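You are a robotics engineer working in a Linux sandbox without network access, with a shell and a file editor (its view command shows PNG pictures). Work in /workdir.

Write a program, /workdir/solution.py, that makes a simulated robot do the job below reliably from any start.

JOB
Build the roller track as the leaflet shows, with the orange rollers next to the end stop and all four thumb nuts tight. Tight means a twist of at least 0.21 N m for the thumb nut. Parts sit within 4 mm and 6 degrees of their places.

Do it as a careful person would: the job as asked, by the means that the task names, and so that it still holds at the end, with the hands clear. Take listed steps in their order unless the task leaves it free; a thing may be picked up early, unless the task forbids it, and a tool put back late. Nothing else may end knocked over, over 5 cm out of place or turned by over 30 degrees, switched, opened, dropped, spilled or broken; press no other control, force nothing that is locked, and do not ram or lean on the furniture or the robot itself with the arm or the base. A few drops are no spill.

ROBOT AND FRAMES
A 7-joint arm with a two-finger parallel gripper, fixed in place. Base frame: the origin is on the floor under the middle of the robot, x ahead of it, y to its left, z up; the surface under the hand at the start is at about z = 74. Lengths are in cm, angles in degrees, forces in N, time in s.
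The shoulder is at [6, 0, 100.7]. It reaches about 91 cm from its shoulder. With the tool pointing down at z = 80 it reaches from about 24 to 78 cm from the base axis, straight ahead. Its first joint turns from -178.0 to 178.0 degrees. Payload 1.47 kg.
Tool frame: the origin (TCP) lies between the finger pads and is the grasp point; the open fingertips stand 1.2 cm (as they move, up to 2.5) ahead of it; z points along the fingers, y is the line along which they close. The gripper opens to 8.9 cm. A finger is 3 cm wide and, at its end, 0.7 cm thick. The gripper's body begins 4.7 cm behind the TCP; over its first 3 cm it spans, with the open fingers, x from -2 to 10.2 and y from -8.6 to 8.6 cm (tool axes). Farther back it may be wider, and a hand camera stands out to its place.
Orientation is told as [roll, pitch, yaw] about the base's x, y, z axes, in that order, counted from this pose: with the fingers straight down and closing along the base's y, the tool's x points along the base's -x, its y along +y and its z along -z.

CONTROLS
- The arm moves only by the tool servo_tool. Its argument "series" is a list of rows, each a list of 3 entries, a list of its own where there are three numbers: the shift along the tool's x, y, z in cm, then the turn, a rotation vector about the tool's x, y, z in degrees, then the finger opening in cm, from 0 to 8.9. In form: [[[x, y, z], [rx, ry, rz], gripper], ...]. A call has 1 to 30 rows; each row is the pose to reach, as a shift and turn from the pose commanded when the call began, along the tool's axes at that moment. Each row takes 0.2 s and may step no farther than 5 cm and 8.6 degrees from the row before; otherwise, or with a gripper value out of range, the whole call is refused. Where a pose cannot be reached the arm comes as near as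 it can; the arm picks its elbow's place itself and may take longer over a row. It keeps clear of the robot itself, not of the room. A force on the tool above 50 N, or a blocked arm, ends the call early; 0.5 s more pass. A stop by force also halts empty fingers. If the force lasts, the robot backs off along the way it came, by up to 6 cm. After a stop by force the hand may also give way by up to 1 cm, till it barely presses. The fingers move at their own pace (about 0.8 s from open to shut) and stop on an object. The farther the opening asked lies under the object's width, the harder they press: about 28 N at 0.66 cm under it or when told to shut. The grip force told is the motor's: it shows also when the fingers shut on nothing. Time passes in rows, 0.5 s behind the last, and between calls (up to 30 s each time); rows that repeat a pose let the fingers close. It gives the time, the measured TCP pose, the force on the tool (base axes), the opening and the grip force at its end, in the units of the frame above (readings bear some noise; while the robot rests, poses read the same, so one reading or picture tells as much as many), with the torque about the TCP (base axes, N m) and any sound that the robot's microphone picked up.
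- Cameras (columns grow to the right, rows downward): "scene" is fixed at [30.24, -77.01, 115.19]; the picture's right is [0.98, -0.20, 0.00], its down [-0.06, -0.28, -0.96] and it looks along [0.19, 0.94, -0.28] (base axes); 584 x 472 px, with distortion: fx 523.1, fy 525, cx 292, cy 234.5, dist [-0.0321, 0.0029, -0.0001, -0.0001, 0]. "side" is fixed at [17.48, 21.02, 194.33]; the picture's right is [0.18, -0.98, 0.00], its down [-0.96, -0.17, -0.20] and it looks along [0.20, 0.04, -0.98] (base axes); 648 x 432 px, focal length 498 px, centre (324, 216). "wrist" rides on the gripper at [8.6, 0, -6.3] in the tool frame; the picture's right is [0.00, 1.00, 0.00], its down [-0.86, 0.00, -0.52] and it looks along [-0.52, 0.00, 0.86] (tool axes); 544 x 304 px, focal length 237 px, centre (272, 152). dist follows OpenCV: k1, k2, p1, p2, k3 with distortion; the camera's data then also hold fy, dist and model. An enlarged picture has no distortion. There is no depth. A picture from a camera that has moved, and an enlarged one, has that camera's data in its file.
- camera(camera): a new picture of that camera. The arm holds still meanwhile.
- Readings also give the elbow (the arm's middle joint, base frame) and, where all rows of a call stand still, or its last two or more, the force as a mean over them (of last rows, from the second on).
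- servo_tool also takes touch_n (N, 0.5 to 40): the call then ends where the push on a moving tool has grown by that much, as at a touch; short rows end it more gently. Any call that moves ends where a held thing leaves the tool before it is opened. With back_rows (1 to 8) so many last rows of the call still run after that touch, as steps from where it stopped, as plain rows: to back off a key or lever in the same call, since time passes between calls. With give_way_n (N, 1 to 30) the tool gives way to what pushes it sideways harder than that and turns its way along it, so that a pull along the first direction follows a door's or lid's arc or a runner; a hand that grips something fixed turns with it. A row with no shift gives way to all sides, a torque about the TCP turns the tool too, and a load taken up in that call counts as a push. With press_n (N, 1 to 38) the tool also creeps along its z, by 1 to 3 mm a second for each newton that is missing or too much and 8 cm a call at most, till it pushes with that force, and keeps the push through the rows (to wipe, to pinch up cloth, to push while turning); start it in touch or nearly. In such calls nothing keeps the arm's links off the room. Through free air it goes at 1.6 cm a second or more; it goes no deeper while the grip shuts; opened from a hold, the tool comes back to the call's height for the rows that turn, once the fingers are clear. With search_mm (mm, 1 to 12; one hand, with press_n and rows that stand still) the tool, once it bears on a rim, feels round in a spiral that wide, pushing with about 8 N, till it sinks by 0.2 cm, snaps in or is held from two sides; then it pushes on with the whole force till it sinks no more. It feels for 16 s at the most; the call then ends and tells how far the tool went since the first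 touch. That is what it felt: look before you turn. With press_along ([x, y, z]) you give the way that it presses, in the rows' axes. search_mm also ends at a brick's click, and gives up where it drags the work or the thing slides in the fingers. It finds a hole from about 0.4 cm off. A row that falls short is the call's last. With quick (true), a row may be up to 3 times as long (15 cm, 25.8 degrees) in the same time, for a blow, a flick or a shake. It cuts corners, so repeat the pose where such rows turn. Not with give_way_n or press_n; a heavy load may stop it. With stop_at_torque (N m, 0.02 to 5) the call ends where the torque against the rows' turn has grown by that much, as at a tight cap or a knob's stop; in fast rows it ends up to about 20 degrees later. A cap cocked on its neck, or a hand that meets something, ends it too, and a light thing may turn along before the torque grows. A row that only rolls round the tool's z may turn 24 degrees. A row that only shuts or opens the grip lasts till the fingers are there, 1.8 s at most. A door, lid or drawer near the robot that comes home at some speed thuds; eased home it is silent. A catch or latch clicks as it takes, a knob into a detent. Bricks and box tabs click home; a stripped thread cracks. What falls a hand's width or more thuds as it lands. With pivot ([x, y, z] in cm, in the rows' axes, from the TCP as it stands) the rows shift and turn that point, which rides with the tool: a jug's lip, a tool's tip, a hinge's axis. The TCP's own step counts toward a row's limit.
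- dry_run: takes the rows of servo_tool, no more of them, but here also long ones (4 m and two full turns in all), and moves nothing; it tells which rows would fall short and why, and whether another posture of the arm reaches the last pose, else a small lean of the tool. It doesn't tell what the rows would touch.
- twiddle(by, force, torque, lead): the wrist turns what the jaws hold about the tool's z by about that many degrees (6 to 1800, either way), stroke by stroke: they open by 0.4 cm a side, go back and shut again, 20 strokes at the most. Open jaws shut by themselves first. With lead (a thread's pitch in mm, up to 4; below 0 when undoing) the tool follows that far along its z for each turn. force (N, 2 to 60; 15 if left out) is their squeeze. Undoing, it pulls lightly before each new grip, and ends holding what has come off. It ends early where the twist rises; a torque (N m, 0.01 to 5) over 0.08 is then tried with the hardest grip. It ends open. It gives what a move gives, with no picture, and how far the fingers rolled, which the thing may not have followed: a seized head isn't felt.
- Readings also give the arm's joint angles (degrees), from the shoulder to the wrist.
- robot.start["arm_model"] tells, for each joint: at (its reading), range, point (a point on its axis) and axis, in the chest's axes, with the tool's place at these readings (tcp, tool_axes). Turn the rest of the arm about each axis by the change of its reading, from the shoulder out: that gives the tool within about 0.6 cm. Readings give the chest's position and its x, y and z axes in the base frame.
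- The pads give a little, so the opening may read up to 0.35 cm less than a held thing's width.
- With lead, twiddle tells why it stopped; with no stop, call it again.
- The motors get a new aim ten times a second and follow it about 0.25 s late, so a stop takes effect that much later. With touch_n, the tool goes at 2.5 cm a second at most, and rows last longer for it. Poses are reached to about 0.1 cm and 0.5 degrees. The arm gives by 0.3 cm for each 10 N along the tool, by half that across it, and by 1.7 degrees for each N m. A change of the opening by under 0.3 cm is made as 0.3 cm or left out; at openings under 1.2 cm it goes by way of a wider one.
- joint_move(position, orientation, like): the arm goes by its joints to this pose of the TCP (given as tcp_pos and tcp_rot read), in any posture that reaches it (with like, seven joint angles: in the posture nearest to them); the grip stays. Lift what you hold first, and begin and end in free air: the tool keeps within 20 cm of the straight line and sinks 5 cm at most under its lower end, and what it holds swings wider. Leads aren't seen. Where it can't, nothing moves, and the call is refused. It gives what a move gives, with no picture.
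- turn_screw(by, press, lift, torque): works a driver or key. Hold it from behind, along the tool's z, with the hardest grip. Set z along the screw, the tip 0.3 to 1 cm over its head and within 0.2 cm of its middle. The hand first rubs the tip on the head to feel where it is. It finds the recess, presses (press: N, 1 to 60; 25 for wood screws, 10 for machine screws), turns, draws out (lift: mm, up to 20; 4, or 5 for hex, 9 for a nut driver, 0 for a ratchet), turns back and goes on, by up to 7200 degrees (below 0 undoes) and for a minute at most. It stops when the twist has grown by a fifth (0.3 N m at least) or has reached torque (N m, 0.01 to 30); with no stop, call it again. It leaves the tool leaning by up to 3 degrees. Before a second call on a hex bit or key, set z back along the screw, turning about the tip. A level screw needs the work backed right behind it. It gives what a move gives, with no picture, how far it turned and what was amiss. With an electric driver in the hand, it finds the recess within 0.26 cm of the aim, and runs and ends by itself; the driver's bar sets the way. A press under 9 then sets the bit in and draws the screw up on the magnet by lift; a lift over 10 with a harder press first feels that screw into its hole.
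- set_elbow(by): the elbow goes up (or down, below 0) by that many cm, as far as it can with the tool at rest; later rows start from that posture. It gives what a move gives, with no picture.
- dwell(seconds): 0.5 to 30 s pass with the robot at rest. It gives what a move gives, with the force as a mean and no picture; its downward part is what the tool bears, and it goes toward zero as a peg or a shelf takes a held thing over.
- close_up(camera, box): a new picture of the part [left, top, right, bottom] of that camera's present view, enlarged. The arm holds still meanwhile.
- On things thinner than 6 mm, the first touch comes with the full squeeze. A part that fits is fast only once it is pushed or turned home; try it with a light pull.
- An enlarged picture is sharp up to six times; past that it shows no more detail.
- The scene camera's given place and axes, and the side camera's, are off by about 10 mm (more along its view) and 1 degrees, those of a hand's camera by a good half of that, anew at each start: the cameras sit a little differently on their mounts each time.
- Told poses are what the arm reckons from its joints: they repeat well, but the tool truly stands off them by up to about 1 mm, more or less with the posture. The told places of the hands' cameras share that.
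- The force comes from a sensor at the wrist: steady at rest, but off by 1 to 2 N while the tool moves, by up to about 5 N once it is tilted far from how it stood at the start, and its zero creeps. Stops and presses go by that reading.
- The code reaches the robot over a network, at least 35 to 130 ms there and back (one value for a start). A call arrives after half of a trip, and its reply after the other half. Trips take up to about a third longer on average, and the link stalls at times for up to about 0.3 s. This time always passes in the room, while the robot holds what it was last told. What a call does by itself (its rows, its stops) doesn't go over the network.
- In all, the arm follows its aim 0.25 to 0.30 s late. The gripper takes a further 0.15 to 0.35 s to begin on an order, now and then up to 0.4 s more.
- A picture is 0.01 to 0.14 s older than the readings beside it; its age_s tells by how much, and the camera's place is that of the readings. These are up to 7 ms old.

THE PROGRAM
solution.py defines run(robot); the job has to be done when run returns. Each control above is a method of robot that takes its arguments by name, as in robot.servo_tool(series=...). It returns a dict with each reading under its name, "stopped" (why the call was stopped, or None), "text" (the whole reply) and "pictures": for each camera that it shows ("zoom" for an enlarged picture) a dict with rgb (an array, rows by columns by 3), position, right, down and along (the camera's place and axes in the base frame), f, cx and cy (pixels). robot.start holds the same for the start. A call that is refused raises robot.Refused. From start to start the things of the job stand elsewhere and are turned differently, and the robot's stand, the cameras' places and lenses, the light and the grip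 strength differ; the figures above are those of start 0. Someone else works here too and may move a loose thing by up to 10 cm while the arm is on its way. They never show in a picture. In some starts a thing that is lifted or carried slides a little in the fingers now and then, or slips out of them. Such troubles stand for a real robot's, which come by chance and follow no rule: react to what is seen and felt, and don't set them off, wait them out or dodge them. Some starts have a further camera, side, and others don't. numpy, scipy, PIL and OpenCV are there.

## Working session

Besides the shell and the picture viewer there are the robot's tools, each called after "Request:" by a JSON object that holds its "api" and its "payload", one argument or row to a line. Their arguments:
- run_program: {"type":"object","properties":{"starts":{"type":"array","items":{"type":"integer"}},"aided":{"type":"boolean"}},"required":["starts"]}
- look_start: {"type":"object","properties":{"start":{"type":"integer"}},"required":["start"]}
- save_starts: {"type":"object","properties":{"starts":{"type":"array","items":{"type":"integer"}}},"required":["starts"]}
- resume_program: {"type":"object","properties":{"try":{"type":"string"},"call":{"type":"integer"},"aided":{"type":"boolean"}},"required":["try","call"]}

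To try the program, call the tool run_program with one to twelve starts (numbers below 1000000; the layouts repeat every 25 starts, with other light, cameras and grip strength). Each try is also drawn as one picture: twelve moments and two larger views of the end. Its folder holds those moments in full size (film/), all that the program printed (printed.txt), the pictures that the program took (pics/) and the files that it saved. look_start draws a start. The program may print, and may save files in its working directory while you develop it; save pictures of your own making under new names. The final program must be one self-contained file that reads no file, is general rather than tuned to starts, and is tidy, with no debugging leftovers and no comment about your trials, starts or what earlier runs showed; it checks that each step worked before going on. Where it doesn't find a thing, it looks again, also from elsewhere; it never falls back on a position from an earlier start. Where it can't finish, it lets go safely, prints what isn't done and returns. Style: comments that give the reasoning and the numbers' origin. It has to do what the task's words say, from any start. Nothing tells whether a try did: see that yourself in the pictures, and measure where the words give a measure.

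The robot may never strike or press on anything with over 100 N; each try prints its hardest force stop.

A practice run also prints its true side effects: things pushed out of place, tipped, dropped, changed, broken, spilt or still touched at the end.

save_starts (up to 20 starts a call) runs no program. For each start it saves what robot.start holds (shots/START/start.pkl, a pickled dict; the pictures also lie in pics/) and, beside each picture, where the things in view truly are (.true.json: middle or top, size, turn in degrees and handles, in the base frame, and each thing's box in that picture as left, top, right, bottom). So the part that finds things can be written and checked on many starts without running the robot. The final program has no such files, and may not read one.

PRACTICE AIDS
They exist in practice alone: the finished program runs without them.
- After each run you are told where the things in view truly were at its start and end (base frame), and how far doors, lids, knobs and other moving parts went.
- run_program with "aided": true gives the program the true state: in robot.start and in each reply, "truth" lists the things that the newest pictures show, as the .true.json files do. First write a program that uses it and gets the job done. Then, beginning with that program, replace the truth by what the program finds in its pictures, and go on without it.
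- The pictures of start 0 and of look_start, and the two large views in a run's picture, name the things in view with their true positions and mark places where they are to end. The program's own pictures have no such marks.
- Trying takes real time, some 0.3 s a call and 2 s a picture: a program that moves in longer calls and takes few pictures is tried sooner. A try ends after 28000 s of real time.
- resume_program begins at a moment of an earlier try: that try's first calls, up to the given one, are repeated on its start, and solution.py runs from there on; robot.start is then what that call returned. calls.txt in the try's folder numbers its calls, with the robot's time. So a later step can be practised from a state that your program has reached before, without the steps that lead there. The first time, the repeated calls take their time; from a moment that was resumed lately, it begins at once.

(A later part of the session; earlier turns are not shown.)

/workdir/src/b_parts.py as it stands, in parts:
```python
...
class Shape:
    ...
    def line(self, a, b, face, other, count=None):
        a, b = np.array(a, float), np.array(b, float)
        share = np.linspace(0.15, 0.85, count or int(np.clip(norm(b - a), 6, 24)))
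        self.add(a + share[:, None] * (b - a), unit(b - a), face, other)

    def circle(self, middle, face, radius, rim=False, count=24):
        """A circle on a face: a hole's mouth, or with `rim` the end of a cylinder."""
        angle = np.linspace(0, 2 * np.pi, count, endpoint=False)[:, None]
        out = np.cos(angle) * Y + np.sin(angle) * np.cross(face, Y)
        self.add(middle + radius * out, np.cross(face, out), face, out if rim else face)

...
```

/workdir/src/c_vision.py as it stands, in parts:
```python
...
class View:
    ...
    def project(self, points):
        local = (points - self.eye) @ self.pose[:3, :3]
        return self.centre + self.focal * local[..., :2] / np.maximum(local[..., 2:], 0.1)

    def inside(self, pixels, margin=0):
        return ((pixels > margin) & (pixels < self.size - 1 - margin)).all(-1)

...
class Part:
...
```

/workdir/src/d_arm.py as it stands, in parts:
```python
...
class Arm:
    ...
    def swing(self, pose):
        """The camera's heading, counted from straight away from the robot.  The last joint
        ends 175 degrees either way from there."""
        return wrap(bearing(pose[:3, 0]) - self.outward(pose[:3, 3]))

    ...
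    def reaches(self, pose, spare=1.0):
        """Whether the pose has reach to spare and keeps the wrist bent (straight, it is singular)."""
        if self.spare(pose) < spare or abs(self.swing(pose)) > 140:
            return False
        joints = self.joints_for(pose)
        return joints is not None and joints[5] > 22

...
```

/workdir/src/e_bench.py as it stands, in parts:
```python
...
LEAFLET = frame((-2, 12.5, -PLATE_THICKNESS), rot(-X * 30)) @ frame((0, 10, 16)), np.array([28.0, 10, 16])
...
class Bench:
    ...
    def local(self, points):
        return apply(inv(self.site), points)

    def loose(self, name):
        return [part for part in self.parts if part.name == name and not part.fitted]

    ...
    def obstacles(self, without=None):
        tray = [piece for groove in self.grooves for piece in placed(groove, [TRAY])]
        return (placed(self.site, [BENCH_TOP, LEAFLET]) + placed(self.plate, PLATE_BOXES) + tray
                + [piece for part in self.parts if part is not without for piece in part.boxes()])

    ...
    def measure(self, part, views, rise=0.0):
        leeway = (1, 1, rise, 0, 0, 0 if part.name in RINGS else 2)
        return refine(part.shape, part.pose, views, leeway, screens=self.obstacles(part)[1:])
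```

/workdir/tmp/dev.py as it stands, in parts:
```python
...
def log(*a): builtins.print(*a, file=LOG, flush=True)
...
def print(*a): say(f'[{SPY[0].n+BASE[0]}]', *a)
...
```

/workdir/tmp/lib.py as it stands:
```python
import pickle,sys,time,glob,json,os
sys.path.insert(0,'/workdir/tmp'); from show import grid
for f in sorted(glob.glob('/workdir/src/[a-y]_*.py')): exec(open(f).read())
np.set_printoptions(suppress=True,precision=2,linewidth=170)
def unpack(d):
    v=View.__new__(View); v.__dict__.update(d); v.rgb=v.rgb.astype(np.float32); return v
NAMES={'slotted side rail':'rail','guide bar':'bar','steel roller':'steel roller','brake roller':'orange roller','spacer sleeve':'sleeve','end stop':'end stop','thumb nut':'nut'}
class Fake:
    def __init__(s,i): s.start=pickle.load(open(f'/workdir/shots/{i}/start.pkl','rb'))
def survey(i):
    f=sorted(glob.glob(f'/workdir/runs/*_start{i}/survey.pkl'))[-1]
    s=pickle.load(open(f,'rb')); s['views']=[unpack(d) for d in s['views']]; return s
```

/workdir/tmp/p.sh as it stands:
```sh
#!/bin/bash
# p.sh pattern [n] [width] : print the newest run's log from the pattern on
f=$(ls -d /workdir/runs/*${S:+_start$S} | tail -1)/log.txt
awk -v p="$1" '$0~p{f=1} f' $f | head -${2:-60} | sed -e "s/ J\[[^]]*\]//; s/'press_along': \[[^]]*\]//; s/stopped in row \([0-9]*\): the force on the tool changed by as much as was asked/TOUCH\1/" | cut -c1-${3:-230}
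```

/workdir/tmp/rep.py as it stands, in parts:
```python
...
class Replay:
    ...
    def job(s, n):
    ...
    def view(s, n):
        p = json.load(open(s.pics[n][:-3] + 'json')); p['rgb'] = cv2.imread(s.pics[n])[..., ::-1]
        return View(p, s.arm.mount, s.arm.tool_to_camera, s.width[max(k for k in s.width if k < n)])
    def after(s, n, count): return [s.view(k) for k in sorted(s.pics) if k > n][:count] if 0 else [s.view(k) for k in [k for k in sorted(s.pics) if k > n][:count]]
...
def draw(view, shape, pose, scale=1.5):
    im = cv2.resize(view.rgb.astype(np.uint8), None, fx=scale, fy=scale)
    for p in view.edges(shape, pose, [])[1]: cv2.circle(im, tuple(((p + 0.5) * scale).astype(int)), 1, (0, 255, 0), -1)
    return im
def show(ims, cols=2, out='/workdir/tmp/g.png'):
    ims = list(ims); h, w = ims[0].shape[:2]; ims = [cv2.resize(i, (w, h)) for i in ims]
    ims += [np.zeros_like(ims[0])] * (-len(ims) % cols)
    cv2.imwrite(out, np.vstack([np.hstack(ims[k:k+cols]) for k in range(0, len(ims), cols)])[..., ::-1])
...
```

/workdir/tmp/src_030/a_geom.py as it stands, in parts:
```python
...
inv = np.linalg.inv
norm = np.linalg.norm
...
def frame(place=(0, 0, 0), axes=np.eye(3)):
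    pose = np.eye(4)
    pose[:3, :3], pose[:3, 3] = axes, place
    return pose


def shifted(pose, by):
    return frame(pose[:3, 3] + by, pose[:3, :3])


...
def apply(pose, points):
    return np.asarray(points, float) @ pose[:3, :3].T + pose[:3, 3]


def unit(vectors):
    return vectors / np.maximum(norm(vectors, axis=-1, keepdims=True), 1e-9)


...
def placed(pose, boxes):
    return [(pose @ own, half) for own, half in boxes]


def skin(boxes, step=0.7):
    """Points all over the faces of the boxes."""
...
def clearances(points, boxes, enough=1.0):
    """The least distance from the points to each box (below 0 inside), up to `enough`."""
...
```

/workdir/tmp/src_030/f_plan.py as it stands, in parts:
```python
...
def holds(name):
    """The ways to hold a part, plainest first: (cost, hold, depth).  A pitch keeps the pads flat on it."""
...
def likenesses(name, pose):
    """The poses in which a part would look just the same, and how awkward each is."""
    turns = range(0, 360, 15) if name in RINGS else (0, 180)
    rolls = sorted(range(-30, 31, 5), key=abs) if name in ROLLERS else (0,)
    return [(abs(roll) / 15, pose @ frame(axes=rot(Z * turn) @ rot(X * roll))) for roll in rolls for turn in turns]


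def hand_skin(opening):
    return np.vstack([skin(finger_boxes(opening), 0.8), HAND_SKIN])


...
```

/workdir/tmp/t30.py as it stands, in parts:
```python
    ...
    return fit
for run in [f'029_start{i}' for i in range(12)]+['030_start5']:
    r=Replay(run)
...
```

```bash
cd /workdir; cat > tmp/sum.py <<'E'
import re,glob,sys
import numpy as np
for f in sorted(glob.glob(f'/workdir/runs/{sys.argv[1]}_*/log.txt')):
    L=open(f).read().split('\n'); name=f.split('/')[-2]
    tq=[(float(m[1]),float(m[2])) for l in L if (m:=re.match(r'TRACK .*q([\d.]+) max([\d.]+)',l))]
    ok=[t for t in tq if t[0]>0.4]
    n=lambda s: sum(s in l for l in L)
    print(name,'track',len(tq),'low',len(tq)-len(ok),'wide',n('TRACK wide'),'moved',n('MOVED'),'maxnoise',np.sort([t[1] for t in ok])[-3:],'search',n('search_mm'),'tight',n('TIGHT'),'elbow',n('set_e'),'joint',n('joint'))
    for l in L:
        if (m:=re.match(r'INSPECT (.*?) \[(.*?)\] \[(.*?)\] q([\d.]+)',l)):
            d=np.array(m[2].split(),float); r=np.array(m[3].split(),float)
            if np.linalg.norm(d)>0.27 or abs(r).max()>2.5 or float(m[4])<0.5: print('    ',l[:150])
        if (m:=re.match(r'MEASURE (.*?) fitted \[(.*?)\] \[(.*?)\] q([\d.]+)',l)):
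            d=np.array(m[2].split(),float)
            if np.linalg.norm(d)>0.3 or float(m[4])<0.55: print('    ',l[:150])
E
python3 tmp/sum.py 031; grep -h "^TRACK" runs/031_start25/log.txt | cut -c1-100
```

```text
031_start10 track 31 low 0 wide 0 moved 0 maxnoise [0.1  0.11 0.11] search 1 tight 8 elbow 28 joint 1
     INSPECT nut [-0.  0.  0.] [ 0. -0.  0.] q0.00 
031_start25 track 31 low 0 wide 0 moved 0 maxnoise [0.11 0.11 0.12] search 3 tight 8 elbow 31 joint 1
     INSPECT rail [-0.    0.01 -0.47] [ 0.03 -0.17  0.04] q0.98 TRUE[-0.02  0.01 -0.5 ] yaw-45.0 tilt0
     INSPECT end stop [0.15 0.02 0.23] [ 0.98 -0.72  0.26] q0.86 TRUE[0.13 0.11 0.23] yaw-45.0 tilt1
031_start26 track 31 low 0 wide 0 moved 0 maxnoise [0.15 0.15 0.16] search 2 tight 8 elbow 18 joint 2
     MEASURE bar fitted [-0.45  0.04  0.03] [ 0.    0.   -0.06] q0.96 TRUE[-0.01 -0.01  0.04] yaw-90.0 tilt0
     INSPECT nut [-0.  0. -0.] [ 0.  0. -0.] q0.00 
031_start28 track 15 low 0 wide 0 moved 2 maxnoise [0.2  0.21 0.24] search 12 tight 0 elbow 27 joint 2
     INSPECT rail [-0.01 -0.08 -0.08] [-2.76  0.13 -0.17] q0.95 TRUE[ 0.1  -0.15 -0.01] yaw90.0 tilt2
     MEASURE sleeve fitted [ 0.06 -0.03 -1.74] [ 0.  0. -0.] q0.31 TRUE[-0.03  0.19  0.09] yaw-145.0 tilt0
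031_start30 track 5 low 0 wide 0 moved 0 maxnoise [0.05 0.06 0.1 ] search 0 tight 0 elbow 15 joint 3
031_start32 track 31 low 0 wide 0 moved 0 maxnoise [0.12 0.13 0.14] search 2 tight 8 elbow 29 joint 1
TRACK  [ 0.01 -0.    0.  ] [0.   0.   0.05] q0.99 max0.02 cpu0.1 
TRACK  [ 0.01 -0.03  0.  ] [ 0.    0.   -0.06] q0.96 max0.05 cpu0.1 
TRACK  [ 0.06 -0.04  0.  ] [ 0.    0.   -0.08] q0.89 max0.09 cpu0.1 
TRACK  [ 0.04 -0.01  0.  ] [ 0.    0.   -0.13] q0.83 max0.07 cpu0.1 
TRACK  [0.01 0.01 0.  ] [ 0.    0.   -0.16] q0.73 max0.06 cpu0.1 
TRACK  [-0.03  0.03  0.  ] [ 0.    0.   -0.25] q0.74 max0.12 cpu0.1 
TRACK  [-0.03  0.01  0.  ] [ 0.    0.   -0.23] q0.70 max0.09 cpu0.2 
TRACK  [-0.02  0.04  0.  ] [ 0.    0.   -0.18] q0.62 max0.10 cpu0.1 
TRACK  [-0.03  0.03  0.  ] [ 0.    0.   -0.19] q0.70 max0.10 cpu0.2 
TRACK  [0.01 0.01 0.  ] [ 0.    0.   -0.22] q0.75 max0.08 cpu0.2 
TRACK  [-0.01  0.05  0.  ] [ 0.   0.  -0.2] q0.76 max0.11 cpu0.2 
TRACK  [ 0.03 -0.03  0.  ] [ 0.    0.   -0.17] q0.74 max0.09 cpu0.1 
TRACK  [0.   0.04 0.  ] [ 0.   0.  -0.1] q0.74 max0.06 cpu0.1 
TRACK  [-0.06 -0.02  0.  ] [ 0.    0.   -0.09] q0.88 max0.08 cpu0.1 
TRACK  [-0.01  0.03  0.  ] [ 0.    0.   -0.26] q0.83 max0.11 cpu0.2 
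TRACK  [-0.04 -0.01  0.  ] [ 0.    0.   -0.19] q0.79 max0.10 cpu0.1 
TRACK  [-0.02 -0.02  0.  ] [ 0.    0.   -0.13] q0.75 max0.07 cpu0.2 
TRACK  [-0.02 -0.    0.  ] [ 0.    0.   -0.09] q0.75 max0.04 cpu0.2 
TRACK  [-0.01  0.01  0.  ] [ 0.    0.   -0.14] q0.73 max0.06 cpu0.2 
TRACK  [-0.03  0.06  0.  ] [ 0.    0.   -0.12] q0.75 max0.11 cpu0.2 
TRACK  [-0.06  0.02  0.  ] [ 0.    0.   -0.08] q0.75 max0.08 cpu0.2 
TRACK  [0.   0.01 0.  ] [ 0.    0.   -0.11] q0.78 max0.04 cpu0.2 
TRACK  [ 0.01 -0.01  0.  ] [0.   0.   0.01] q0.77 max0.02 cpu0.2 
TRACK  [-0.01 -0.01  0.  ] [ 0.    0.   -0.09] q0.76 max0.04 cpu0.2 
TRACK  [-0.    0.02  0.  ] [ 0.    0.   -0.02] q0.77 max0.03 cpu0.2 
TRACK  [-0.01  0.01  0.  ] [ 0.    0.   -0.08] q0.77 max0.04 cpu0.1 
TRACK  [-0.05 -0.01  0.  ] [0. 0. 0.] q0.77 max0.06 cpu0.2 
TRACK  [-0.06 -0.02  0.  ] [ 0.    0.   -0.11] q0.80 max0.09 cpu0.2 
TRACK  [-0.05 -0.    0.  ] [ 0.    0.   -0.05] q0.74 max0.06 cpu0.2 
TRACK  [-0.   -0.02  0.  ] [ 0.    0.   -0.15] q0.79 max0.06 cpu0.3 
TRACK  [-0.02  0.01  0.  ] [ 0.    0.   -0.06] q0.76 max0.04 cpu0.1 
```

```bash
cd /workdir; S=10 tmp/p.sh "STATE 8[0-9]" 40 250; echo; S=30 tmp/p.sh "#8[4-9] " 22 250;  S=30 tmp/p.sh "#13[6-9] " 14 250
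```

```text
STATE 84
  #85 t151 servo 19  p[-23.86  -2.03  26.46] F[0.1, 0.0, 0.3] M[-0.01, 0.01, 0.03] w3.17 g0.1 
RECOGNISE 19 cpu1.5
PLAN rail at [-27.95  -1.61   1.  ] p-0 tip[ 0.   0.  -0.6] r0/0 sw-41/82 o3.2 cpu0.0
  #90 t159 servo 27  p[-27.93  -1.51   6.94] F[0.0, 0.2, 0.3] M[-0.02, 0.0, 0.0] w3.17 g0.1 
MEASURE rail loose [-0.04 -0.05  0.  ] [0.   0.   0.02] q1.00 TRUE[ 0.01  0.09 -0.05] yaw-7.0 tilt0
  #92 t161 servo 4  p[-28.    -1.62   6.47] F[0.2, 0.0, 0.4] M[0.01, 0.02, 0.01] w3.17 g0.0 
  #93 t164 servo 12 {'touch_n': 5} p[-27.96  -1.65   2.91] F[0.2, 0.0, 0.3] M[0.01, 0.04, 0.01] w3.17 g0.1 
  #94 t166 servo 4  p[-27.99  -1.54   2.95] F[-0.2, -0.4, 0.4] M[-0.01, -0.05, 0.01] w2.02 g28.2 
INSPECT rail [ 0.01 -0.03  0.03] [-0.03 -0.26  0.08] q1.00 TRUE[ 0.02  0.05 -0.05] yaw-7.0 tilt0
  #96 t168 servo 28  p[-26.64  -2.1   14.27] F[-0.2, 0.5, -0.2] M[-0.05, -0.01, 0.01] w0.0 g22.6 heard: thud|stopped in row 7: the held thing left the tool
SAY [96] ['heard: thud']
SAY [96] stopped in row 7: the held thing left the tool; the commanded pose is now the measured one
  #97 t170 servo 4  p[-26.63  -2.06  14.29] F[0.2, 0.0, 0.1] M[0.02, 0.03, 0.01] w0.61 g0.0 
  #98 t172 servo 7  p[-26.68  -2.05  18.22] F[0.2, 0.0, 0.1] M[0.0, 0.03, 0.0] w0.61 g0.0 
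  #99 t178 servo 28  p[36.01  0.05 34.08] F[-0.1, 0.0, 0.0] M[0.03, -0.02, 0.0] w0.79 g0.0 
  #104 t179 set_e 0 {'by': 30} p[36.01  0.05 34.07] F[0.1, 0.0, 0.2] M[0.02, 0.02, 0.0] w0.79 g0.1 out of reach, approached as far as the arm can: row 1
  #105 t180 set_e 0 {'by': 30} p[36.01  0.05 34.07] F[0.1, -0.1, 0.2] M[0.03, 0.02, 0.01] w0.79 g0.1 out of reach, approached as far as the arm can: row 1
  #106 t185 servo 20  p[ 0.02 -0.07 34.15] F[0.0, 0.1, 0.0] M[0.01, -0.01, -0.01] w0.79 g0.0 
  #111 t190 servo 20  p[-35.98  -0.05  34.09] F[-0.1, -0.2, 0.1] M[0.05, -0.01, 0.02] w0.79 g0.1 
  #116 t194 servo 16  p[-32.02 -21.03  34.2 ] F[0.4, 0.3, 0.0] M[-0.01, 0.05, -0.02] w0.79 g0.1 
  #121 t198 servo 19  p[ -0.02 -23.13  34.13] F[0.1, -0.2, 0.1] M[0.05, 0.01, 0.01] w0.79 g0.1 
  #126 t203 servo 19  p[ 31.97 -21.19  34.2 ] F[0.0, -0.2, 0.1] M[0.05, 0.0, 0.01] w0.79 g0.1 
RECOGNISE 19 cpu8.3
==== rail [ 0.  -8.5  1.8]
STATE 130
  #131 t214 set_e 0 {'by': 30} p[ 31.93 -21.19  34.19] F[0.1, 0.1, -0.2] M[0.02, -0.01, 0.0] w0.79 g0.1 out of reach, approached as far as the arm can: row 1
  #132 t220 servo 27  p[-23.94  -2.2   26.36] F[0.3, 0.1, 0.0] M[0.01, 0.02, 0.04] w3.2 g0.1 
RECOGNISE 19 cpu1.2
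PLAN rail at [-28.    -1.71   1.  ] p-0 tip[ 0.   0.  -0.6] r0/0 sw-41/82 o3.2 cpu0.0
  #137 t228 servo 27  p[-27.99  -1.74   6.86] F[0.3, 0.0, 0.2] M[0.02, 0.04, 0.01] w3.2 g0.2 
MEASURE rail loose [ 0.   -0.03  0.  ] [0.   0.   0.02] q1.00 TRUE[ 0.01  0.13 -0.05] yaw-7.0 tilt0
  #139 t229 servo 4  p[-27.99  -1.7    6.45] F[0.5, -0.2, 0.0] M[0.05, 0.07, 0.01] w3.2 g0.1 
  #140 t232 servo 12 {'touch_n': 5} p[-28.02  -1.74   2.9 ] F[0.5, 0.0, 0.0] M[0.01, 0.07, 0.01] w3.2 g0.2 
  #141 t234 servo 4  p[-28.02  -1.74   2.91] F[0.6, 0.1, 0.1] M[0.01, 0.04, 0.0] w2.02 g27.8 
INSPECT rail [ 0.11 -0.02  0.03] [-0.03 -0.49  0.1 ] q0.99 TRUE[ 0.12  0.1  -0.02] yaw-7.0 tilt0
  #143 t241 servo 28  p[-0.02 -8.43 14.32] F[0.2, 0.0, -1.9] M[0.02, 0.04, 0.0] w2.02 g28.0 
TRACK  [-0.06  0.04  0.  ] [ 0.    0.   -0.06] q0.97 max0.09 cpu0.1 
INSPECT rail [-0.  0.  0.] [-0.04 -0.   -0.07] q0.91 TRUE[ 0.02  0.14 -0.01] yaw90.0 tilt0
  #146 t243 servo 4  p[-0.02 -8.44 14.14] F[0.2, 0.1, -1.9] M[-0.01, 0.03, 0.0] w2.02 g27.5 

  #86 t141 servo 27  p[-28.29  -2.35   6.89] F[0.0, 0.1, -0.1] M[-0.04, -0.02, 0.0] w3.17 g0.1 
MEASURE rail loose [-0.04 -0.01  0.  ] [ 0.    0.   -0.03] q0.94 TRUE[ 0.08 -0.01 -0.01] yaw2.0 tilt0
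  #88 t143 servo 4  p[-28.3   -2.48   6.41] F[0.0, 0.2, -0.1] M[-0.05, 0.0, 0.01] w3.17 g0.1 
  #89 t146 servo 12 {'touch_n': 5} p[-28.33  -2.35   2.93] F[-0.1, 0.2, 0.1] M[-0.05, -0.02, 0.0] w3.17 g0.1 
  #90 t148 servo 4  p[-28.32  -2.35   2.94] F[-0.2, -0.2, 0.2] M[-0.06, -0.03, -0.01] w2.0 g28.0 
INSPECT rail [-0.01 -0.01 -0.01] [-0.02 -0.43 -0.05] q0.94 TRUE[ 0.07 -0.06 -0.1 ] yaw2.0 tilt0
  #92 t150 servo 29  p[-28.27  -2.46  13.99] F[-0.7, 0.1, -0.6] M[-0.04, -0.1, 0.0] w0.0 g22.7 stopped in row 5: the held thing left the tool
SAY [92] stopped in row 5: the held thing left the tool; the commanded pose is now the measured one
  #93 t151 servo 4  p[-28.25  -2.44  14.02] F[-0.3, 0.1, -0.1] M[-0.03, -0.06, 0.0] w0.6 g0.0 
  #94 t153 servo 7  p[-28.25  -2.5   17.99] F[-0.1, -0.1, -0.1] M[0.0, -0.02, -0.01] w0.6 g0.1 
  #95 t160 servo 28  p[35.98 -0.21 34.17] F[-0.4, -0.8, -0.3] M[0.07, -0.08, 0.07] w0.81 g0.0 
  #100 t161 set_e 0 {'by': 30} p[36.   -0.23 34.19] F[0.0, -0.4, -0.4] M[0.02, -0.05, 0.03] w0.81 g0.0 out of reach, approached as far as the arm can: row 1
  #101 t166 servo 20  p[ 0.05 -0.41 34.18] F[-0.1, -0.3, -0.4] M[0.03, -0.06, 0.03] w0.81 g0.1 
  #106 t171 servo 20  p[-36.05  -0.39  34.22] F[0.1, -0.4, -0.5] M[0.03, -0.03, 0.03] w0.81 g0.1 
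  #111 t175 servo 16  p[-32.   -21.29  34.13] F[0.0, -0.5, -0.4] M[0.05, -0.04, 0.04] w0.81 g0.1 
  #116 t180 servo 19  p[  0.04 -23.29  34.24] F[-0.1, -0.4, -0.3] M[0.02, -0.04, 0.03] w0.81 g0.0 
  #121 t184 servo 19  p[ 31.99 -21.26  34.31] F[0.0, -0.4, -0.4] M[0.03, -0.03, 0.04] w0.81 g0.0 
RECOGNISE 19 cpu7.6
==== rail [0.  8.5 1.8]
STATE 125
  #126 t194 set_e 0 {'by': 30} p[ 31.97 -21.2   34.25] F[0.4, -0.6, -0.5] M[0.06, 0.0, 0.05] w0.81 g0.0 out of reach, approached as far as the arm can: row 1
  #127 t194 set_e 0 {'by': 30} p[ 31.99 -21.22  34.28] F[-0.3, -0.6, -0.7] M[0.06, -0.1, 0.05] w0.81 g0.1 out of reach, approached as far as the arm can: row 1
  #136 t216 servo 27  p[-28.59  -2.57   6.91] F[0.1, 0.0, 0.2] M[-0.01, 0.0, 0.0] w3.2 g0.0 
MEASURE rail loose [-0.11 -0.    0.  ] [ 0.    0.   -0.02] q0.89 TRUE[ 0.04  0.04 -0.01] yaw3.0 tilt0
  #138 t217 servo 4  p[-28.58  -2.54   6.41] F[0.1, 0.1, -0.1] M[-0.02, -0.01, 0.01] w3.2 g0.1 
  #139 t220 servo 12 {'touch_n': 5} p[-28.51  -2.59   2.9 ] F[-0.1, 0.0, -0.3] M[-0.01, -0.03, 0.01] w3.2 g0.0 
  #140 t222 servo 4  p[-28.52  -2.59   2.91] F[0.1, 0.4, 0.0] M[-0.04, 0.03, 0.02] w2.0 g28.0 
INSPECT rail [ 0.05 -0.01  0.03] [-0.01 -0.17  0.07] q0.95 TRUE[ 0.11 -0.07 -0.04] yaw3.0 tilt0
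  #142 t224 servo 29  p[-28.55  -2.59  12.15] F[-0.3, 0.2, -0.1] M[-0.05, -0.06, -0.01] w0.0 g22.4 stopped in row 5: the held thing left the tool
SAY [142] stopped in row 5: the held thing left the tool; the commanded pose is now the measured one
  #143 t226 servo 4  p[-28.54  -2.55  12.11] F[-0.2, 0.0, 0.2] M[-0.02, -0.03, 0.01] w0.6 g0.1 
  #144 t228 servo 7  p[-28.56  -2.62  16.16] F[0.0, 0.0, -0.3] M[-0.01, -0.02, 0.0] w0.6 g0.0 
  #145 t234 servo 29  p[36.05 -0.34 34.13] F[-0.2, -0.1, -0.4] M[-0.02, -0.06, 0.02] w0.81 g0.0 
  #150 t239 servo 20  p[ 0.01 -0.4  34.16] F[0.1, 0.0, -0.5] M[-0.02, -0.04, 0.0] w0.81 g0.0 
  #155 t244 servo 20  p[-36.    -0.37  34.11] F[-0.1, -0.4, -0.3] M[0.02, -0.04, 0.03] w0.81 g0.0 
  #160 t248 servo 16  p[-31.99 -21.31  34.15] F[-0.1, -0.2, -0.5] M[0.0, -0.05, 0.02] w0.81 g0.0 
```

```bash
cd /workdir; S=28 tmp/p.sh "==== sleeve" 42 230 | grep -v set_e; echo; S=30 tmp/p.sh "#27[5-9] " 16 200; grep "^PLAN" runs/031_start26/log.txt runs/031_start28/log.txt runs/031_start30/log.txt -h| grep roller; grep -B8 "q0.00" runs/031_start10/log.txt | cut -c1-150; ls runs/031_start28/ov_030*
```

```text
==== sleeve [-15.    8.5   5.1]
STATE 271
  #273 t532 servo 18  p[  9.   -26.61  14.26] F[0.8, 0.1, -0.9] M[-0.03, 0.08, -0.01] w3.23 g0.0 
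RECOGNISE 19 cpu0.5
PLAN sleeve at [  8.99 -25.42   0.7 ] p35 tip[0.76 0.   0.42] r0/0 sw-42/-31 o3.2 cpu0.4
  #278 t538 servo 19  p[  6.87 -27.56   6.39] F[0.4, 0.3, -1.0] M[-0.09, -0.03, -0.07] w3.23 g0.0 
MEASURE sleeve loose [0.02 0.13 0.  ] [0. 0. 0.] q1.00 TRUE[0.02 0.02 0.09] yaw-176.0 tilt0
  #280 t539 servo 4  p[  7.04 -27.25   6.05] F[0.5, 0.1, -0.9] M[-0.07, -0.01, -0.06] w3.23 g0.2 
  #281 t542 servo 12 {'touch_n': 5} p[  8.56 -25.91   3.15] F[0.5, 0.3, -0.8] M[-0.08, 0.0, -0.08] w3.23 g0.2 
  #282 t544 servo 4  p[  8.56 -25.91   3.15] F[0.5, 0.3, -0.9] M[-0.09, -0.01, -0.08] w2.01 g28.2 
INSPECT sleeve [-0.11 -0.05  0.19] [ 0.22 -0.18  0.  ] q0.95 TRUE[-0.1  -0.1   0.07] yaw-176.0 tilt0
  #285 t553 servo 29  p[-15.3    7.7   14.51] F[0.6, -0.1, -1.0] M[-0.02, 0.01, -0.02] w2.01 g28.2 
TRACK  [0.16 0.06 0.  ] [0.   0.   0.15] q0.60 max0.21 cpu0.2 MOVED
INSPECT sleeve [ 0.    0.   -0.01] [ 0.04 -0.04 -0.  ] q0.95 TRUE[-0.12 -0.05 -0.1 ] yaw-145.0 tilt0
  #288 t555 servo 4  p[-15.29   7.86  14.4 ] F[0.5, 0.0, -1.2] M[-0.04, -0.02, -0.02] w2.01 g27.9 
  #289 t557 servo 30 {'touch_n': 5} p[-15.2    7.92  14.04] F[0.2, 0.3, -0.3] M[-0.03, 0.0, -0.04] w2.01 g27.6 TOUCH7
  #290 t559 servo 5 {'press_n': 7} p[-15.2    7.96  14.03] F[-1.7, -0.4, 6.6] M[-0.03, 0.06, -0.02] w2.01 g27.7 
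INSPECT sleeve [ 0.  0. -0.] [ 0.03 -0.02  0.  ] q0.95 TRUE[-0.09 -0.11 -0.11] yaw-146.0 tilt1
  #292 t568 servo 5 {'press_n': 9, 'search_mm': 4} p[-15.43   7.79   7.76] F[-0.1, 0.2, -0.2] M[-0.03, 0.03, -0.02] w2.01 g27.8 the tool went since the first touch: [-0.17, 0.23, -6.28]|stopped in row 5: it sank and bears again, o
  #293 t569 servo 5 {'touch_n': 5} p[-15.53   7.88   7.73] F[0.4, -0.1, 0.0] M[-0.04, 0.03, -0.02] w2.01 g27.8 TOUCH5
INSPECT sleeve [-0.01  0.   -0.07] [ 0.04 -0.    0.  ] q0.90 TRUE[-0.13 -0.13 -0.1 ] yaw-145.0 tilt0
LOWER h0.17 [-0.05  0.35]
  #295 t571 servo 4  p[-15.53   7.89   7.74] F[0.8, 0.0, -0.8] M[-0.03, 0.04, -0.03] w2.61 g0.1 
  #296 t573 servo 7  p[-16.1    5.66  10.95] F[0.6, 0.1, -0.9] M[-0.04, 0.0, -0.04] w2.61 g0.0 
MEASURE sleeve fitted [ 0.06 -0.03 -1.74] [ 0.  0. -0.] q0.31 TRUE[-0.03  0.19  0.09] yaw-145.0 tilt0
  #300 t580 servo 20  p[ 0.26 -4.14 40.15] F[0.5, 0.1, -0.9] M[-0.03, 0.02, -0.01] w2.61 g0.2 
  #301 t584 joint 0  p[ 0.22 -4.06 40.13] F[0.5, 0.1, -0.9] M[-0.03, 0.02, -0.01] w2.61 g0.1 
  #302 t586 servo 4  p[ 0.25 -4.07 40.17] F[0.5, 0.1, -0.8] M[-0.02, 0.02, -0.01] w2.61 g0.2 
  #303 t590 servo 17  p[-14.93   4.41  18.02] F[0.6, 0.2, -0.7] M[-0.05, 0.05, -0.03] w2.61 g0.0 
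SAY [307] the sleeve is not in its place
  #308 t592 servo 4  p[-14.9    4.41  18.03] F[0.7, 0.1, -1.1] M[-0.03, 0.02, -0.02] w3.2 g0.0 
  #309 t594 servo 7  p[-14.95   2.38  21.45] F[1.0, 0.2, -0.9] M[-0.04, 0.08, -0.02] w3.2 g0.1 
  #310 t600 servo 24  p[35.8  -0.24 34.18] F[0.9, 0.1, -0.9] M[-0.03, 0.07, -0.01] w0.76 g0.0 
  #315 t605 servo 20  p[-0.1   0.01 34.23] F[0.8, 0.0, -1.0] M[-0.02, 0.04, -0.01] w0.76 g0.1 
  #320 t610 servo 19  p[-34.91  -1.93  33.83] F[0.9, 0.4, -1.0] M[-0.06, 0.05, -0.04] w0.76 g0.1 
  #325 t614 servo 15  p[-32.14 -20.91  34.12] F[1.0, 0.1, -1.0] M[-0.03, 0.07, -0.02] w0.76 g0.1 
  #330 t619 servo 19  p[ -0.24 -23.04  34.26] F[0.8, 0.4, -0.9] M[-0.07, 0.06, -0.04] w0.76 g0.0 
  #335 t624 servo 19  p[ 31.81 -21.15  34.25] F[0.7, 0.2, -0.8] M[-0.04, 0.05, -0.03] w0.76 g0.1 

  #277 t471 servo 4  p[-2.29 -0.37  7.32] F[0.1, -0.1, -1.4] M[-0.01, 0.01, 0.01] w2.76 g28.0 
  #278 t475 servo 18 {'touch_n': 5} p[-2.28 -0.17  4.59] F[-0.1, 0.2, -0.3] M[-0.04, -0.06, 0.01] w2.76 g28.0 TOUCH18
LOWER h0.02 [ 0.17 -0.03]
  #279 t477 servo 4  p[-2.28 -0.17  4.59] F[0.2, 0.0, 0.1] M[-0.01, 0.03, 0.01] w3.28 g0.0 
  #280 t479 servo 7  p[-2.3  -0.93  8.53] F[0.0, 0.2, 0.1] M[-0.04, -0.01, 0.0] w3.28 g0.1 
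MEASURE steel roller fitted [-0.04 -0.02 -0.06] [0.   0.   0.06] q0.74 TRUE[ 0.16 -0.02 -0.01] yaw-90.0 tilt90
==== steel roller [2.3 0.  2.7]
STATE 281
  #282 t484 servo 22  p[31.58 10.39 20.93] F[-0.1, -0.2, 0.0] M[0.01, -0.02, 0.02] w3.87 g0.1 
RECOGNISE 19 cpu1.9
PLAN steel roller NONE cpu12.5
PLAN steel roller NONE cpu9.8
PLAN steel roller NONE cpu9.8
PLAN steel roller NONE cpu10.3
SAY [286] the steel roller cannot be reached
  #287 t516 servo 4  p[31.58 10.39 20.94] F[-0.1, -0.1, 0.2] M[0.01, -0.02, 0.01] w4.47 g0.2 
PLAN steel roller at [ 38.14 -13.94   1.35] p-0 tip[ 0.    0.   -0.87] r0/0 sw-49/-7 o3.9000000000000004 cpu0.0
PLAN steel roller at [38.03 -3.05  1.35] p5 tip[ 0.06  0.   -0.73] r0/0 sw-55/-3 o3.9000000000000004 cpu0.3
PLAN steel roller at [37.95  2.37  1.35] p15 tip[ 0.12  0.   -0.45] r5/0 sw-59/2 o3.9000000000000004 cpu3.2
PLAN steel roller NONE cpu6.7
PLAN steel roller at [37.86 13.15  1.35] p30 tip[-6.11  0.    0.18] r20/0 sw-76/-54 o3.3000000000000003 cpu6.8
PLAN steel roller at [ 38.09 -13.93   1.35] p-0 tip[ 0.    0.   -0.87] r0/0 sw-49/6 o3.9000000000000004 cpu0.1
PLAN orange roller at [38.01 -8.46  1.35] p-0 tip[ 0.    0.   -0.87] r0/0 sw-51/10 o3.9000000000000004 cpu0.1
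PLAN orange roller at [37.94  7.75  1.35] p20 tip[-0.05  0.    0.13] r15/5 sw-64/12 o3.9000000000000004 cpu6.6
PLAN steel roller at [ 39.18 -16.63   1.35] p-0 tip[ 0.    0.   -0.87] r0/0 sw-49/-15 o3.9000000000000004 cpu0.0
PLAN steel roller at [37.69 -5.89  1.35] p-0 tip[ 0.    0.   -0.87] r0/0 sw-55/-11 o3.9000000000000004 cpu0.1
PLAN steel roller at [36.96 -0.5   1.35] p10 tip[ 0.1   0.   -0.59] r0/0 sw-58/-7 o3.9000000000000004 cpu0.4
PLAN steel roller at [35.46 10.16  1.35] p20 tip[-0.05  0.    0.13] r20/5 sw-69/-5 o3.3000000000000003 cpu5.7
PLAN orange roller at [ 38.46 -11.29   1.35] p-0 tip[ 0.    0.   -0.87] r0/0 sw-51/1 o3.9000000000000004 cpu0.1
PLAN orange roller at [36.18  4.84  1.35] p15 tip[ 0.05  0.   -0.2 ] r10/0 sw-63/5 o3.9000000000000004 cpu4.1
PLAN steel roller at [ 28.61 -12.25   1.35] p-0 tip[ 0.    0.   -0.87] r0/0 sw-58/-2 o3.9000000000000004 cpu0.0
PLAN steel roller at [29.98 -1.44  1.35] p-0 tip[ 0.    0.   -0.87] r0/0 sw-63/2 o3.9000000000000004 cpu0.1
PLAN steel roller at [30.7   3.96  1.35] p10 tip[ 0.1   0.   -0.59] r0/0 sw-65/7 o3.9000000000000004 cpu0.4
PLAN steel roller NONE cpu12.5
PLAN steel roller NONE cpu9.8
PLAN steel roller NONE cpu9.8
PLAN steel roller NONE cpu10.3
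PLAN steel roller NONE cpu12.0
PLAN steel roller NONE cpu10.5
PLAN steel roller NONE cpu13.2
PLAN steel roller NONE cpu8.1
PLAN steel roller NONE cpu8.9
PLAN steel roller NONE cpu9.3
PLAN steel roller NONE cpu9.7
PLAN steel roller NONE cpu9.7
PLAN steel roller NONE cpu8.4
PLAN steel roller NONE cpu9.0
PLAN steel roller NONE cpu9.6
PLAN steel roller NONE cpu13.7
PLAN steel roller NONE cpu7.0
PLAN steel roller NONE cpu8.0
PLAN steel roller NONE cpu8.0
PLAN steel roller NONE cpu8.5
PLAN steel roller NONE cpu12.7
PLAN steel roller NONE cpu10.9
PLAN steel roller NONE cpu8.1
PLAN steel roller NONE cpu7.1
  #637 t1311 servo 19  p[ -7.89 -16.27  13.93] F[0.8, 0.7, -0.1] M[-0.1, 0.12, 0.0] w4.07 g0.0 J[16, -20, 5, 158, 4, 23, -3] 
RECOGNISE 19 cpu0.6
PLAN nut at [ -8.4 -15.1   0. ] p5 tip[ 0.1   0.   -0.39] r0/0 sw-51/65 o4.1 cpu1.5
  #642 t1318 servo 20  p[ -8.63 -15.52   6.06] F[0.7, 0.7, 0.2] M[-0.11, 0.12, 0.0] w4.07 g0.0 J[2, 2, 21, 146, -9, 30, 60] 
MEASURE nut loose [0.01 0.   0.  ] [0. 0. 0.] q0.99 
  #644 t1320 servo 4  p[ -8.56 -15.44   5.58] F[0.9, 0.5, 0.2] M[-0.08, 0.15, 0.0] w4.07 g0.0 J[2, 2, 21, 146, -10, 29, 61] 
  #645 t1323 servo 12 {'touch_n': 5} p[ -8.47 -15.09   2.11] F[0.9, 0.6, 0.3] M[-0.09, 0.14, -0.01] w4.07 g0.1 J[2, 9, 18, 146, -17, 23, 66] 
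  #646 t1325 servo 4  p[ -8.47 -15.09   2.11] F[0.8, 0.6, 0.5] M[-0.09, 0.13, 0.0] w2.99 g27.9 J[2, 9, 18, 146, -17, 23, 66] 
INSPECT nut [-0.  0.  0.] [ 0. -0.  0.] q0.00 ls: cannot access 'runs/031_start28/ov_030*': No such file or directory
```

```bash
cd /workdir; R=runs/031_start28; ls $R/ov_029* $R/ov_028*; cat > tmp/t32.py <<'E'
exec(open('/workdir/tmp/rep.py').read())
r=Replay('031_start28'); job=r.job(271); b=job.bench
seat=job.seats[9]; p=Part('sleeve',seat.pose); p.fitted=True
print([n for n in r.pics if 295<n<310])
ims=[draw(r.view(n),p.shape,p.pose,1.2) for n in (297,304,305,306,307)]
ims.append(cv2.imread('/workdir/runs/031_start10/ov_0647_hand.jpg')[...,::-1])
show(ims,3)
vs=[r.view(n) for n in (304,305,306,307)]
for rise in (0,1): print(b.measure(p,vs,rise)[1],(b.measure(p,vs,rise)[0]-p.pose)[:3,3], b.measure(p,[r.view(297)],rise)[1])
E
python3 tmp/t32.py
```

```text
runs/031_start28/ov_0283_hand.jpg
runs/031_start28/ov_0286_track.jpg
runs/031_start28/ov_0287_hand.jpg
runs/031_start28/ov_0291_hand.jpg
runs/031_start28/ov_0294_hand.jpg
runs/031_start28/ov_0297_seat.jpg
[297, 304, 305, 306, 307]
0.9722222222222222 [-0.03  0.05  0.  ] 0.6818181818181818
0.971830985915493 [-0.03  0.05  0.28] 0.9772727272727273
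```

View /workdir/tmp/g.png

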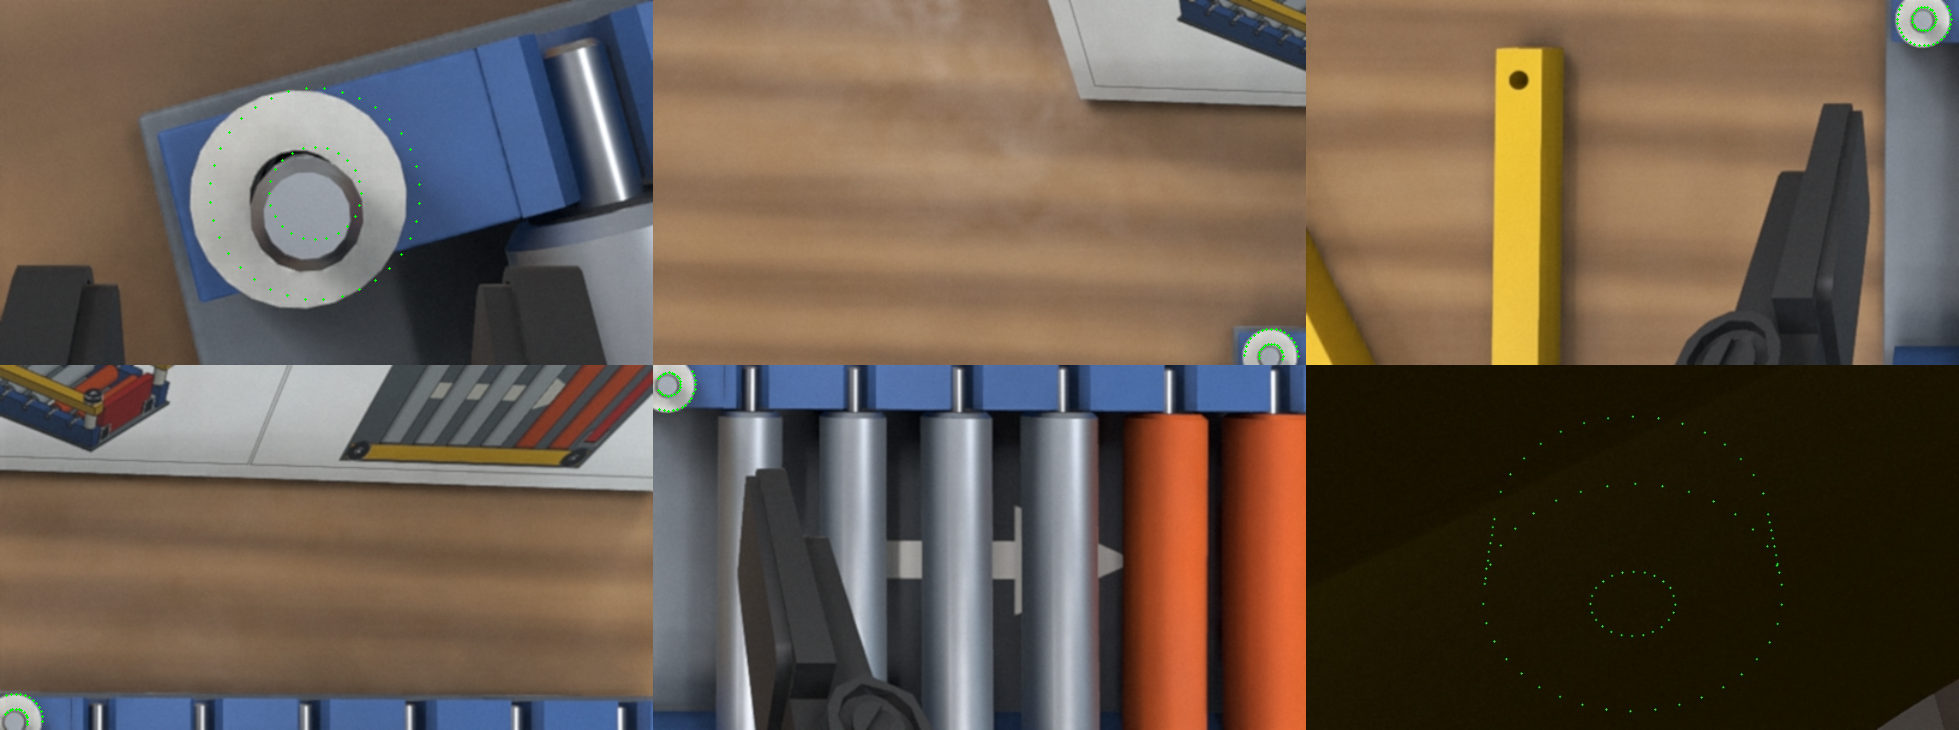

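```bash
cd /workdir; cat > tmp/t33.py <<'E'
exec(open('/workdir/tmp/rep.py').read())
r=Replay('031_start30'); job=r.job(281); b=job.bench; a=job.arm
part=b.loose('steel roller')[0]; print(b.local(part.place), norm((part.place-a.shoulder)[:2]))
obs=b.obstacles(part); out=[]
for cost,hold,depth in holds(part.name):
    for c2,alike in likenesses(part.name,part.pose):
        tools=[shifted(alike,Z*up)@inv(hold) for up in (0,1.2,4)]; tools+= [tools[0]@frame(-1.2*Z),tools[0]@frame(-4*Z)]
        if min(map(a.spare,tools))<0.3 or not a.reaches(tools[0],0.3): continue
        hand=hand_skin(3.3); room=np.min([clearances(apply(t,hand),obs) for t in tools],0)
        t=inv(hold)
        out.append((room.min(),room.argmin(),np.sort(np.delete(room,1))[0],np.degrees(np.arcsin(t[2,0])).round(),apply(t,[0,0,2.5]).round(1),np.degrees(np.arcsin(alike[2,1])).round(),a.swing(tools[0]).round()))
for o in sorted(out,key=lambda o:-o[0])[:8]: print(o)
print()
for o in sorted(out,key=lambda o:-o[2])[:8]: print(o)
vs=r.after(58-25,24)
ims=[]
for v in r.after(281,4)+[r.view(n) for n in sorted(r.pics) if 28<n<45][:8]:
    im=v.rgb.astype(np.uint8).copy()
    for p in v.project(skin(placed(b.site,[LEAFLET]),2)): cv2.circle(im,tuple(p.astype(int)),1,(0,255,0),-1)
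    ims.append(im)
show([ims[k] for k in (0,2,1,3,4,6,5,7)],2)
E
python3 tmp/t33.py
```

```text
[32.17 14.66  1.35] 83.01984750533559
(np.float64(0.1284473125338721), np.int64(1), np.float64(0.20027103321861817), np.float64(-15.0), array([ 2.,  0., -0.]), np.float64(-20.0), np.float64(105.0))
(np.float64(0.1284473125338721), np.int64(1), np.float64(0.20027103321861817), np.float64(15.0), array([-2.,  0., -0.]), np.float64(20.0), np.float64(-75.0))
(np.float64(0.024174411129726403), np.int64(9), np.float64(0.024174411129726403), np.float64(-0.0), array([-4. ,  0. , -0.4]), np.float64(25.0), np.float64(-70.0))
(np.float64(0.024174411129726403), np.int64(9), np.float64(0.024174411129726403), np.float64(-0.0), array([ 4. ,  0. , -0.4]), np.float64(-25.0), np.float64(110.0))
(np.float64(0.02406082118948505), np.int64(9), np.float64(0.02406082118948505), np.float64(-5.0), array([ 2. ,  0. , -0.3]), np.float64(-25.0), np.float64(109.0))
(np.float64(0.02406082118948505), np.int64(9), np.float64(0.02406082118948505), np.float64(5.0), array([-2. ,  0. , -0.3]), np.float64(25.0), np.float64(-71.0))
(np.float64(0.02406082118948505), np.int64(9), np.float64(0.02406082118948505), np.float64(-5.0), array([ 4. ,  0. , -0.3]), np.float64(-25.0), np.float64(107.0))
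(np.float64(0.02406082118948505), np.int64(9), np.float64(0.02406082118948505), np.float64(5.0), array([-4. ,  0. , -0.3]), np.float64(25.0), np.float64(-73.0))

(np.float64(-1.9560585670854582), np.int64(1), np.float64(0.4712294402478105), np.float64(-20.0), array([6. , 0. , 0.1]), np.float64(-20.0), np.float64(101.0))
(np.float64(-1.9560585670854582), np.int64(1), np.float64(0.4712294402478105), np.float64(20.0), array([-6. ,  0. ,  0.1]), np.float64(20.0), np.float64(-79.0))
(np.float64(-1.7873330713628732), np.int64(1), np.float64(0.40389468904685694), np.float64(-15.0), array([ 6.,  0., -0.]), np.float64(-20.0), np.float64(103.0))
(np.float64(-1.7873330713628732), np.int64(1), np.float64(0.40389468904685694), np.float64(15.0), array([-6.,  0., -0.]), np.float64(20.0), np.float64(-77.0))
(np.float64(-1.5492603216627998), np.int64(1), np.float64(0.33913272044615494), np.float64(-10.0), array([ 6. ,  0. , -0.1]), np.float64(-20.0), np.float64(105.0))
(np.float64(-1.5492603216627998), np.int64(1), np.float64(0.33913272044615494), np.float64(10.0), array([-6. ,  0. , -0.1]), np.float64(20.0), np.float64(-75.0))
(np.float64(-2.276046292356278), np.int64(1), np.float64(0.33654044132436495), np.float64(-25.0), array([6. , 0. , 0.1]), np.float64(-20.0), np.float64(98.0))
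(np.float64(-2.276046292356278), np.int64(1), np.float64(0.33654044132436495), np.float64(25.0), array([-6. ,  0. ,  0.1]), np.float64(20.0), np.float64(-82.0))
```

View /workdir/tmp/g.png

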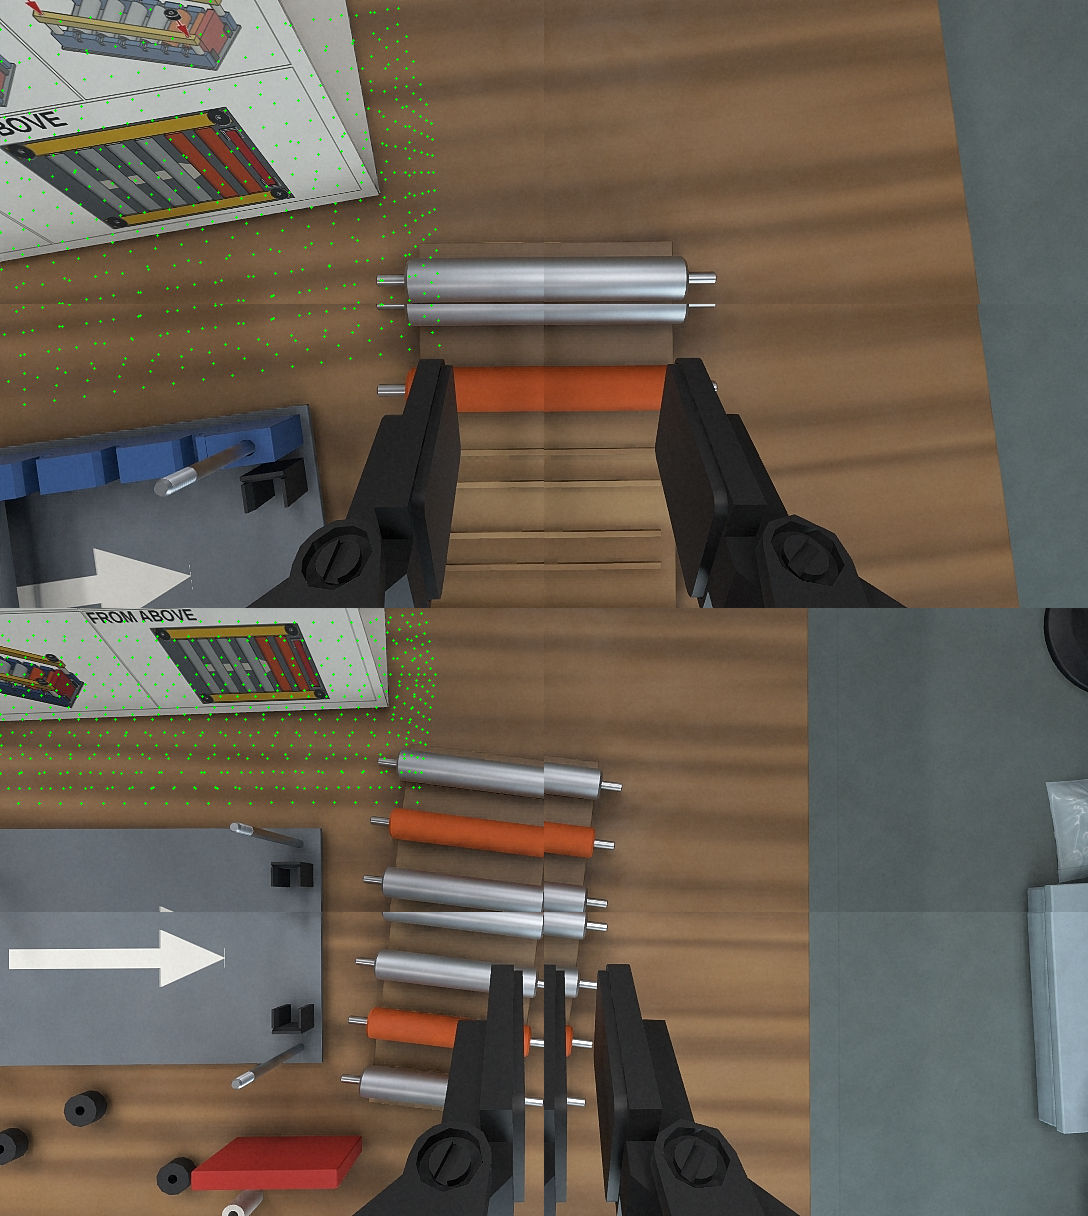

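```bash
cd /workdir; cat > tmp/t34.py <<'E'
exec(open('/workdir/tmp/rep.py').read())
ims=[]
for i in range(12):
    r=Replay(f'029_start{i}'); n0=r.states[0][1]; job=r.job(n0); b=job.bench
    calls=[n for n in sorted(r.pics) if n<=n0][-24:]
    u,w=np.meshgrid(np.arange(-45,45,0.15),np.arange(45,0,-0.15))
    pts=apply(b.plate,np.dstack([u,w,np.full(u.shape,-0.8)]))
    tot=np.zeros((*u.shape,3)); W=np.zeros(u.shape)
    for n in calls[:12]:
        v=r.view(n); px=v.project(pts); wt=v.inside(px)*unit(v.eye-pts)[...,2]**30
        tot+=wt[...,None]*cv2.remap(v.rgb,px.astype(np.float32),None,cv2.INTER_LINEAR); W+=wt
    im=(tot/np.maximum(W,1e-30)[...,None]).astype(np.uint8)
    for x in range(-40,41,10): cv2.line(im,(int((x+45)/.15),0),(int((x+45)/.15),300),(0,255,0),1)
    for y in (10,20,30): cv2.line(im,(0,int((45-y)/.15)),(600,int((45-y)/.15)),(0,255,0),1)
    cv2.putText(im,str(i),(5,20),0,0.7,(255,255,0),2); ims.append(im)
show(ims,3)
E
python3 tmp/t34.py
```

```text
(no output)
```

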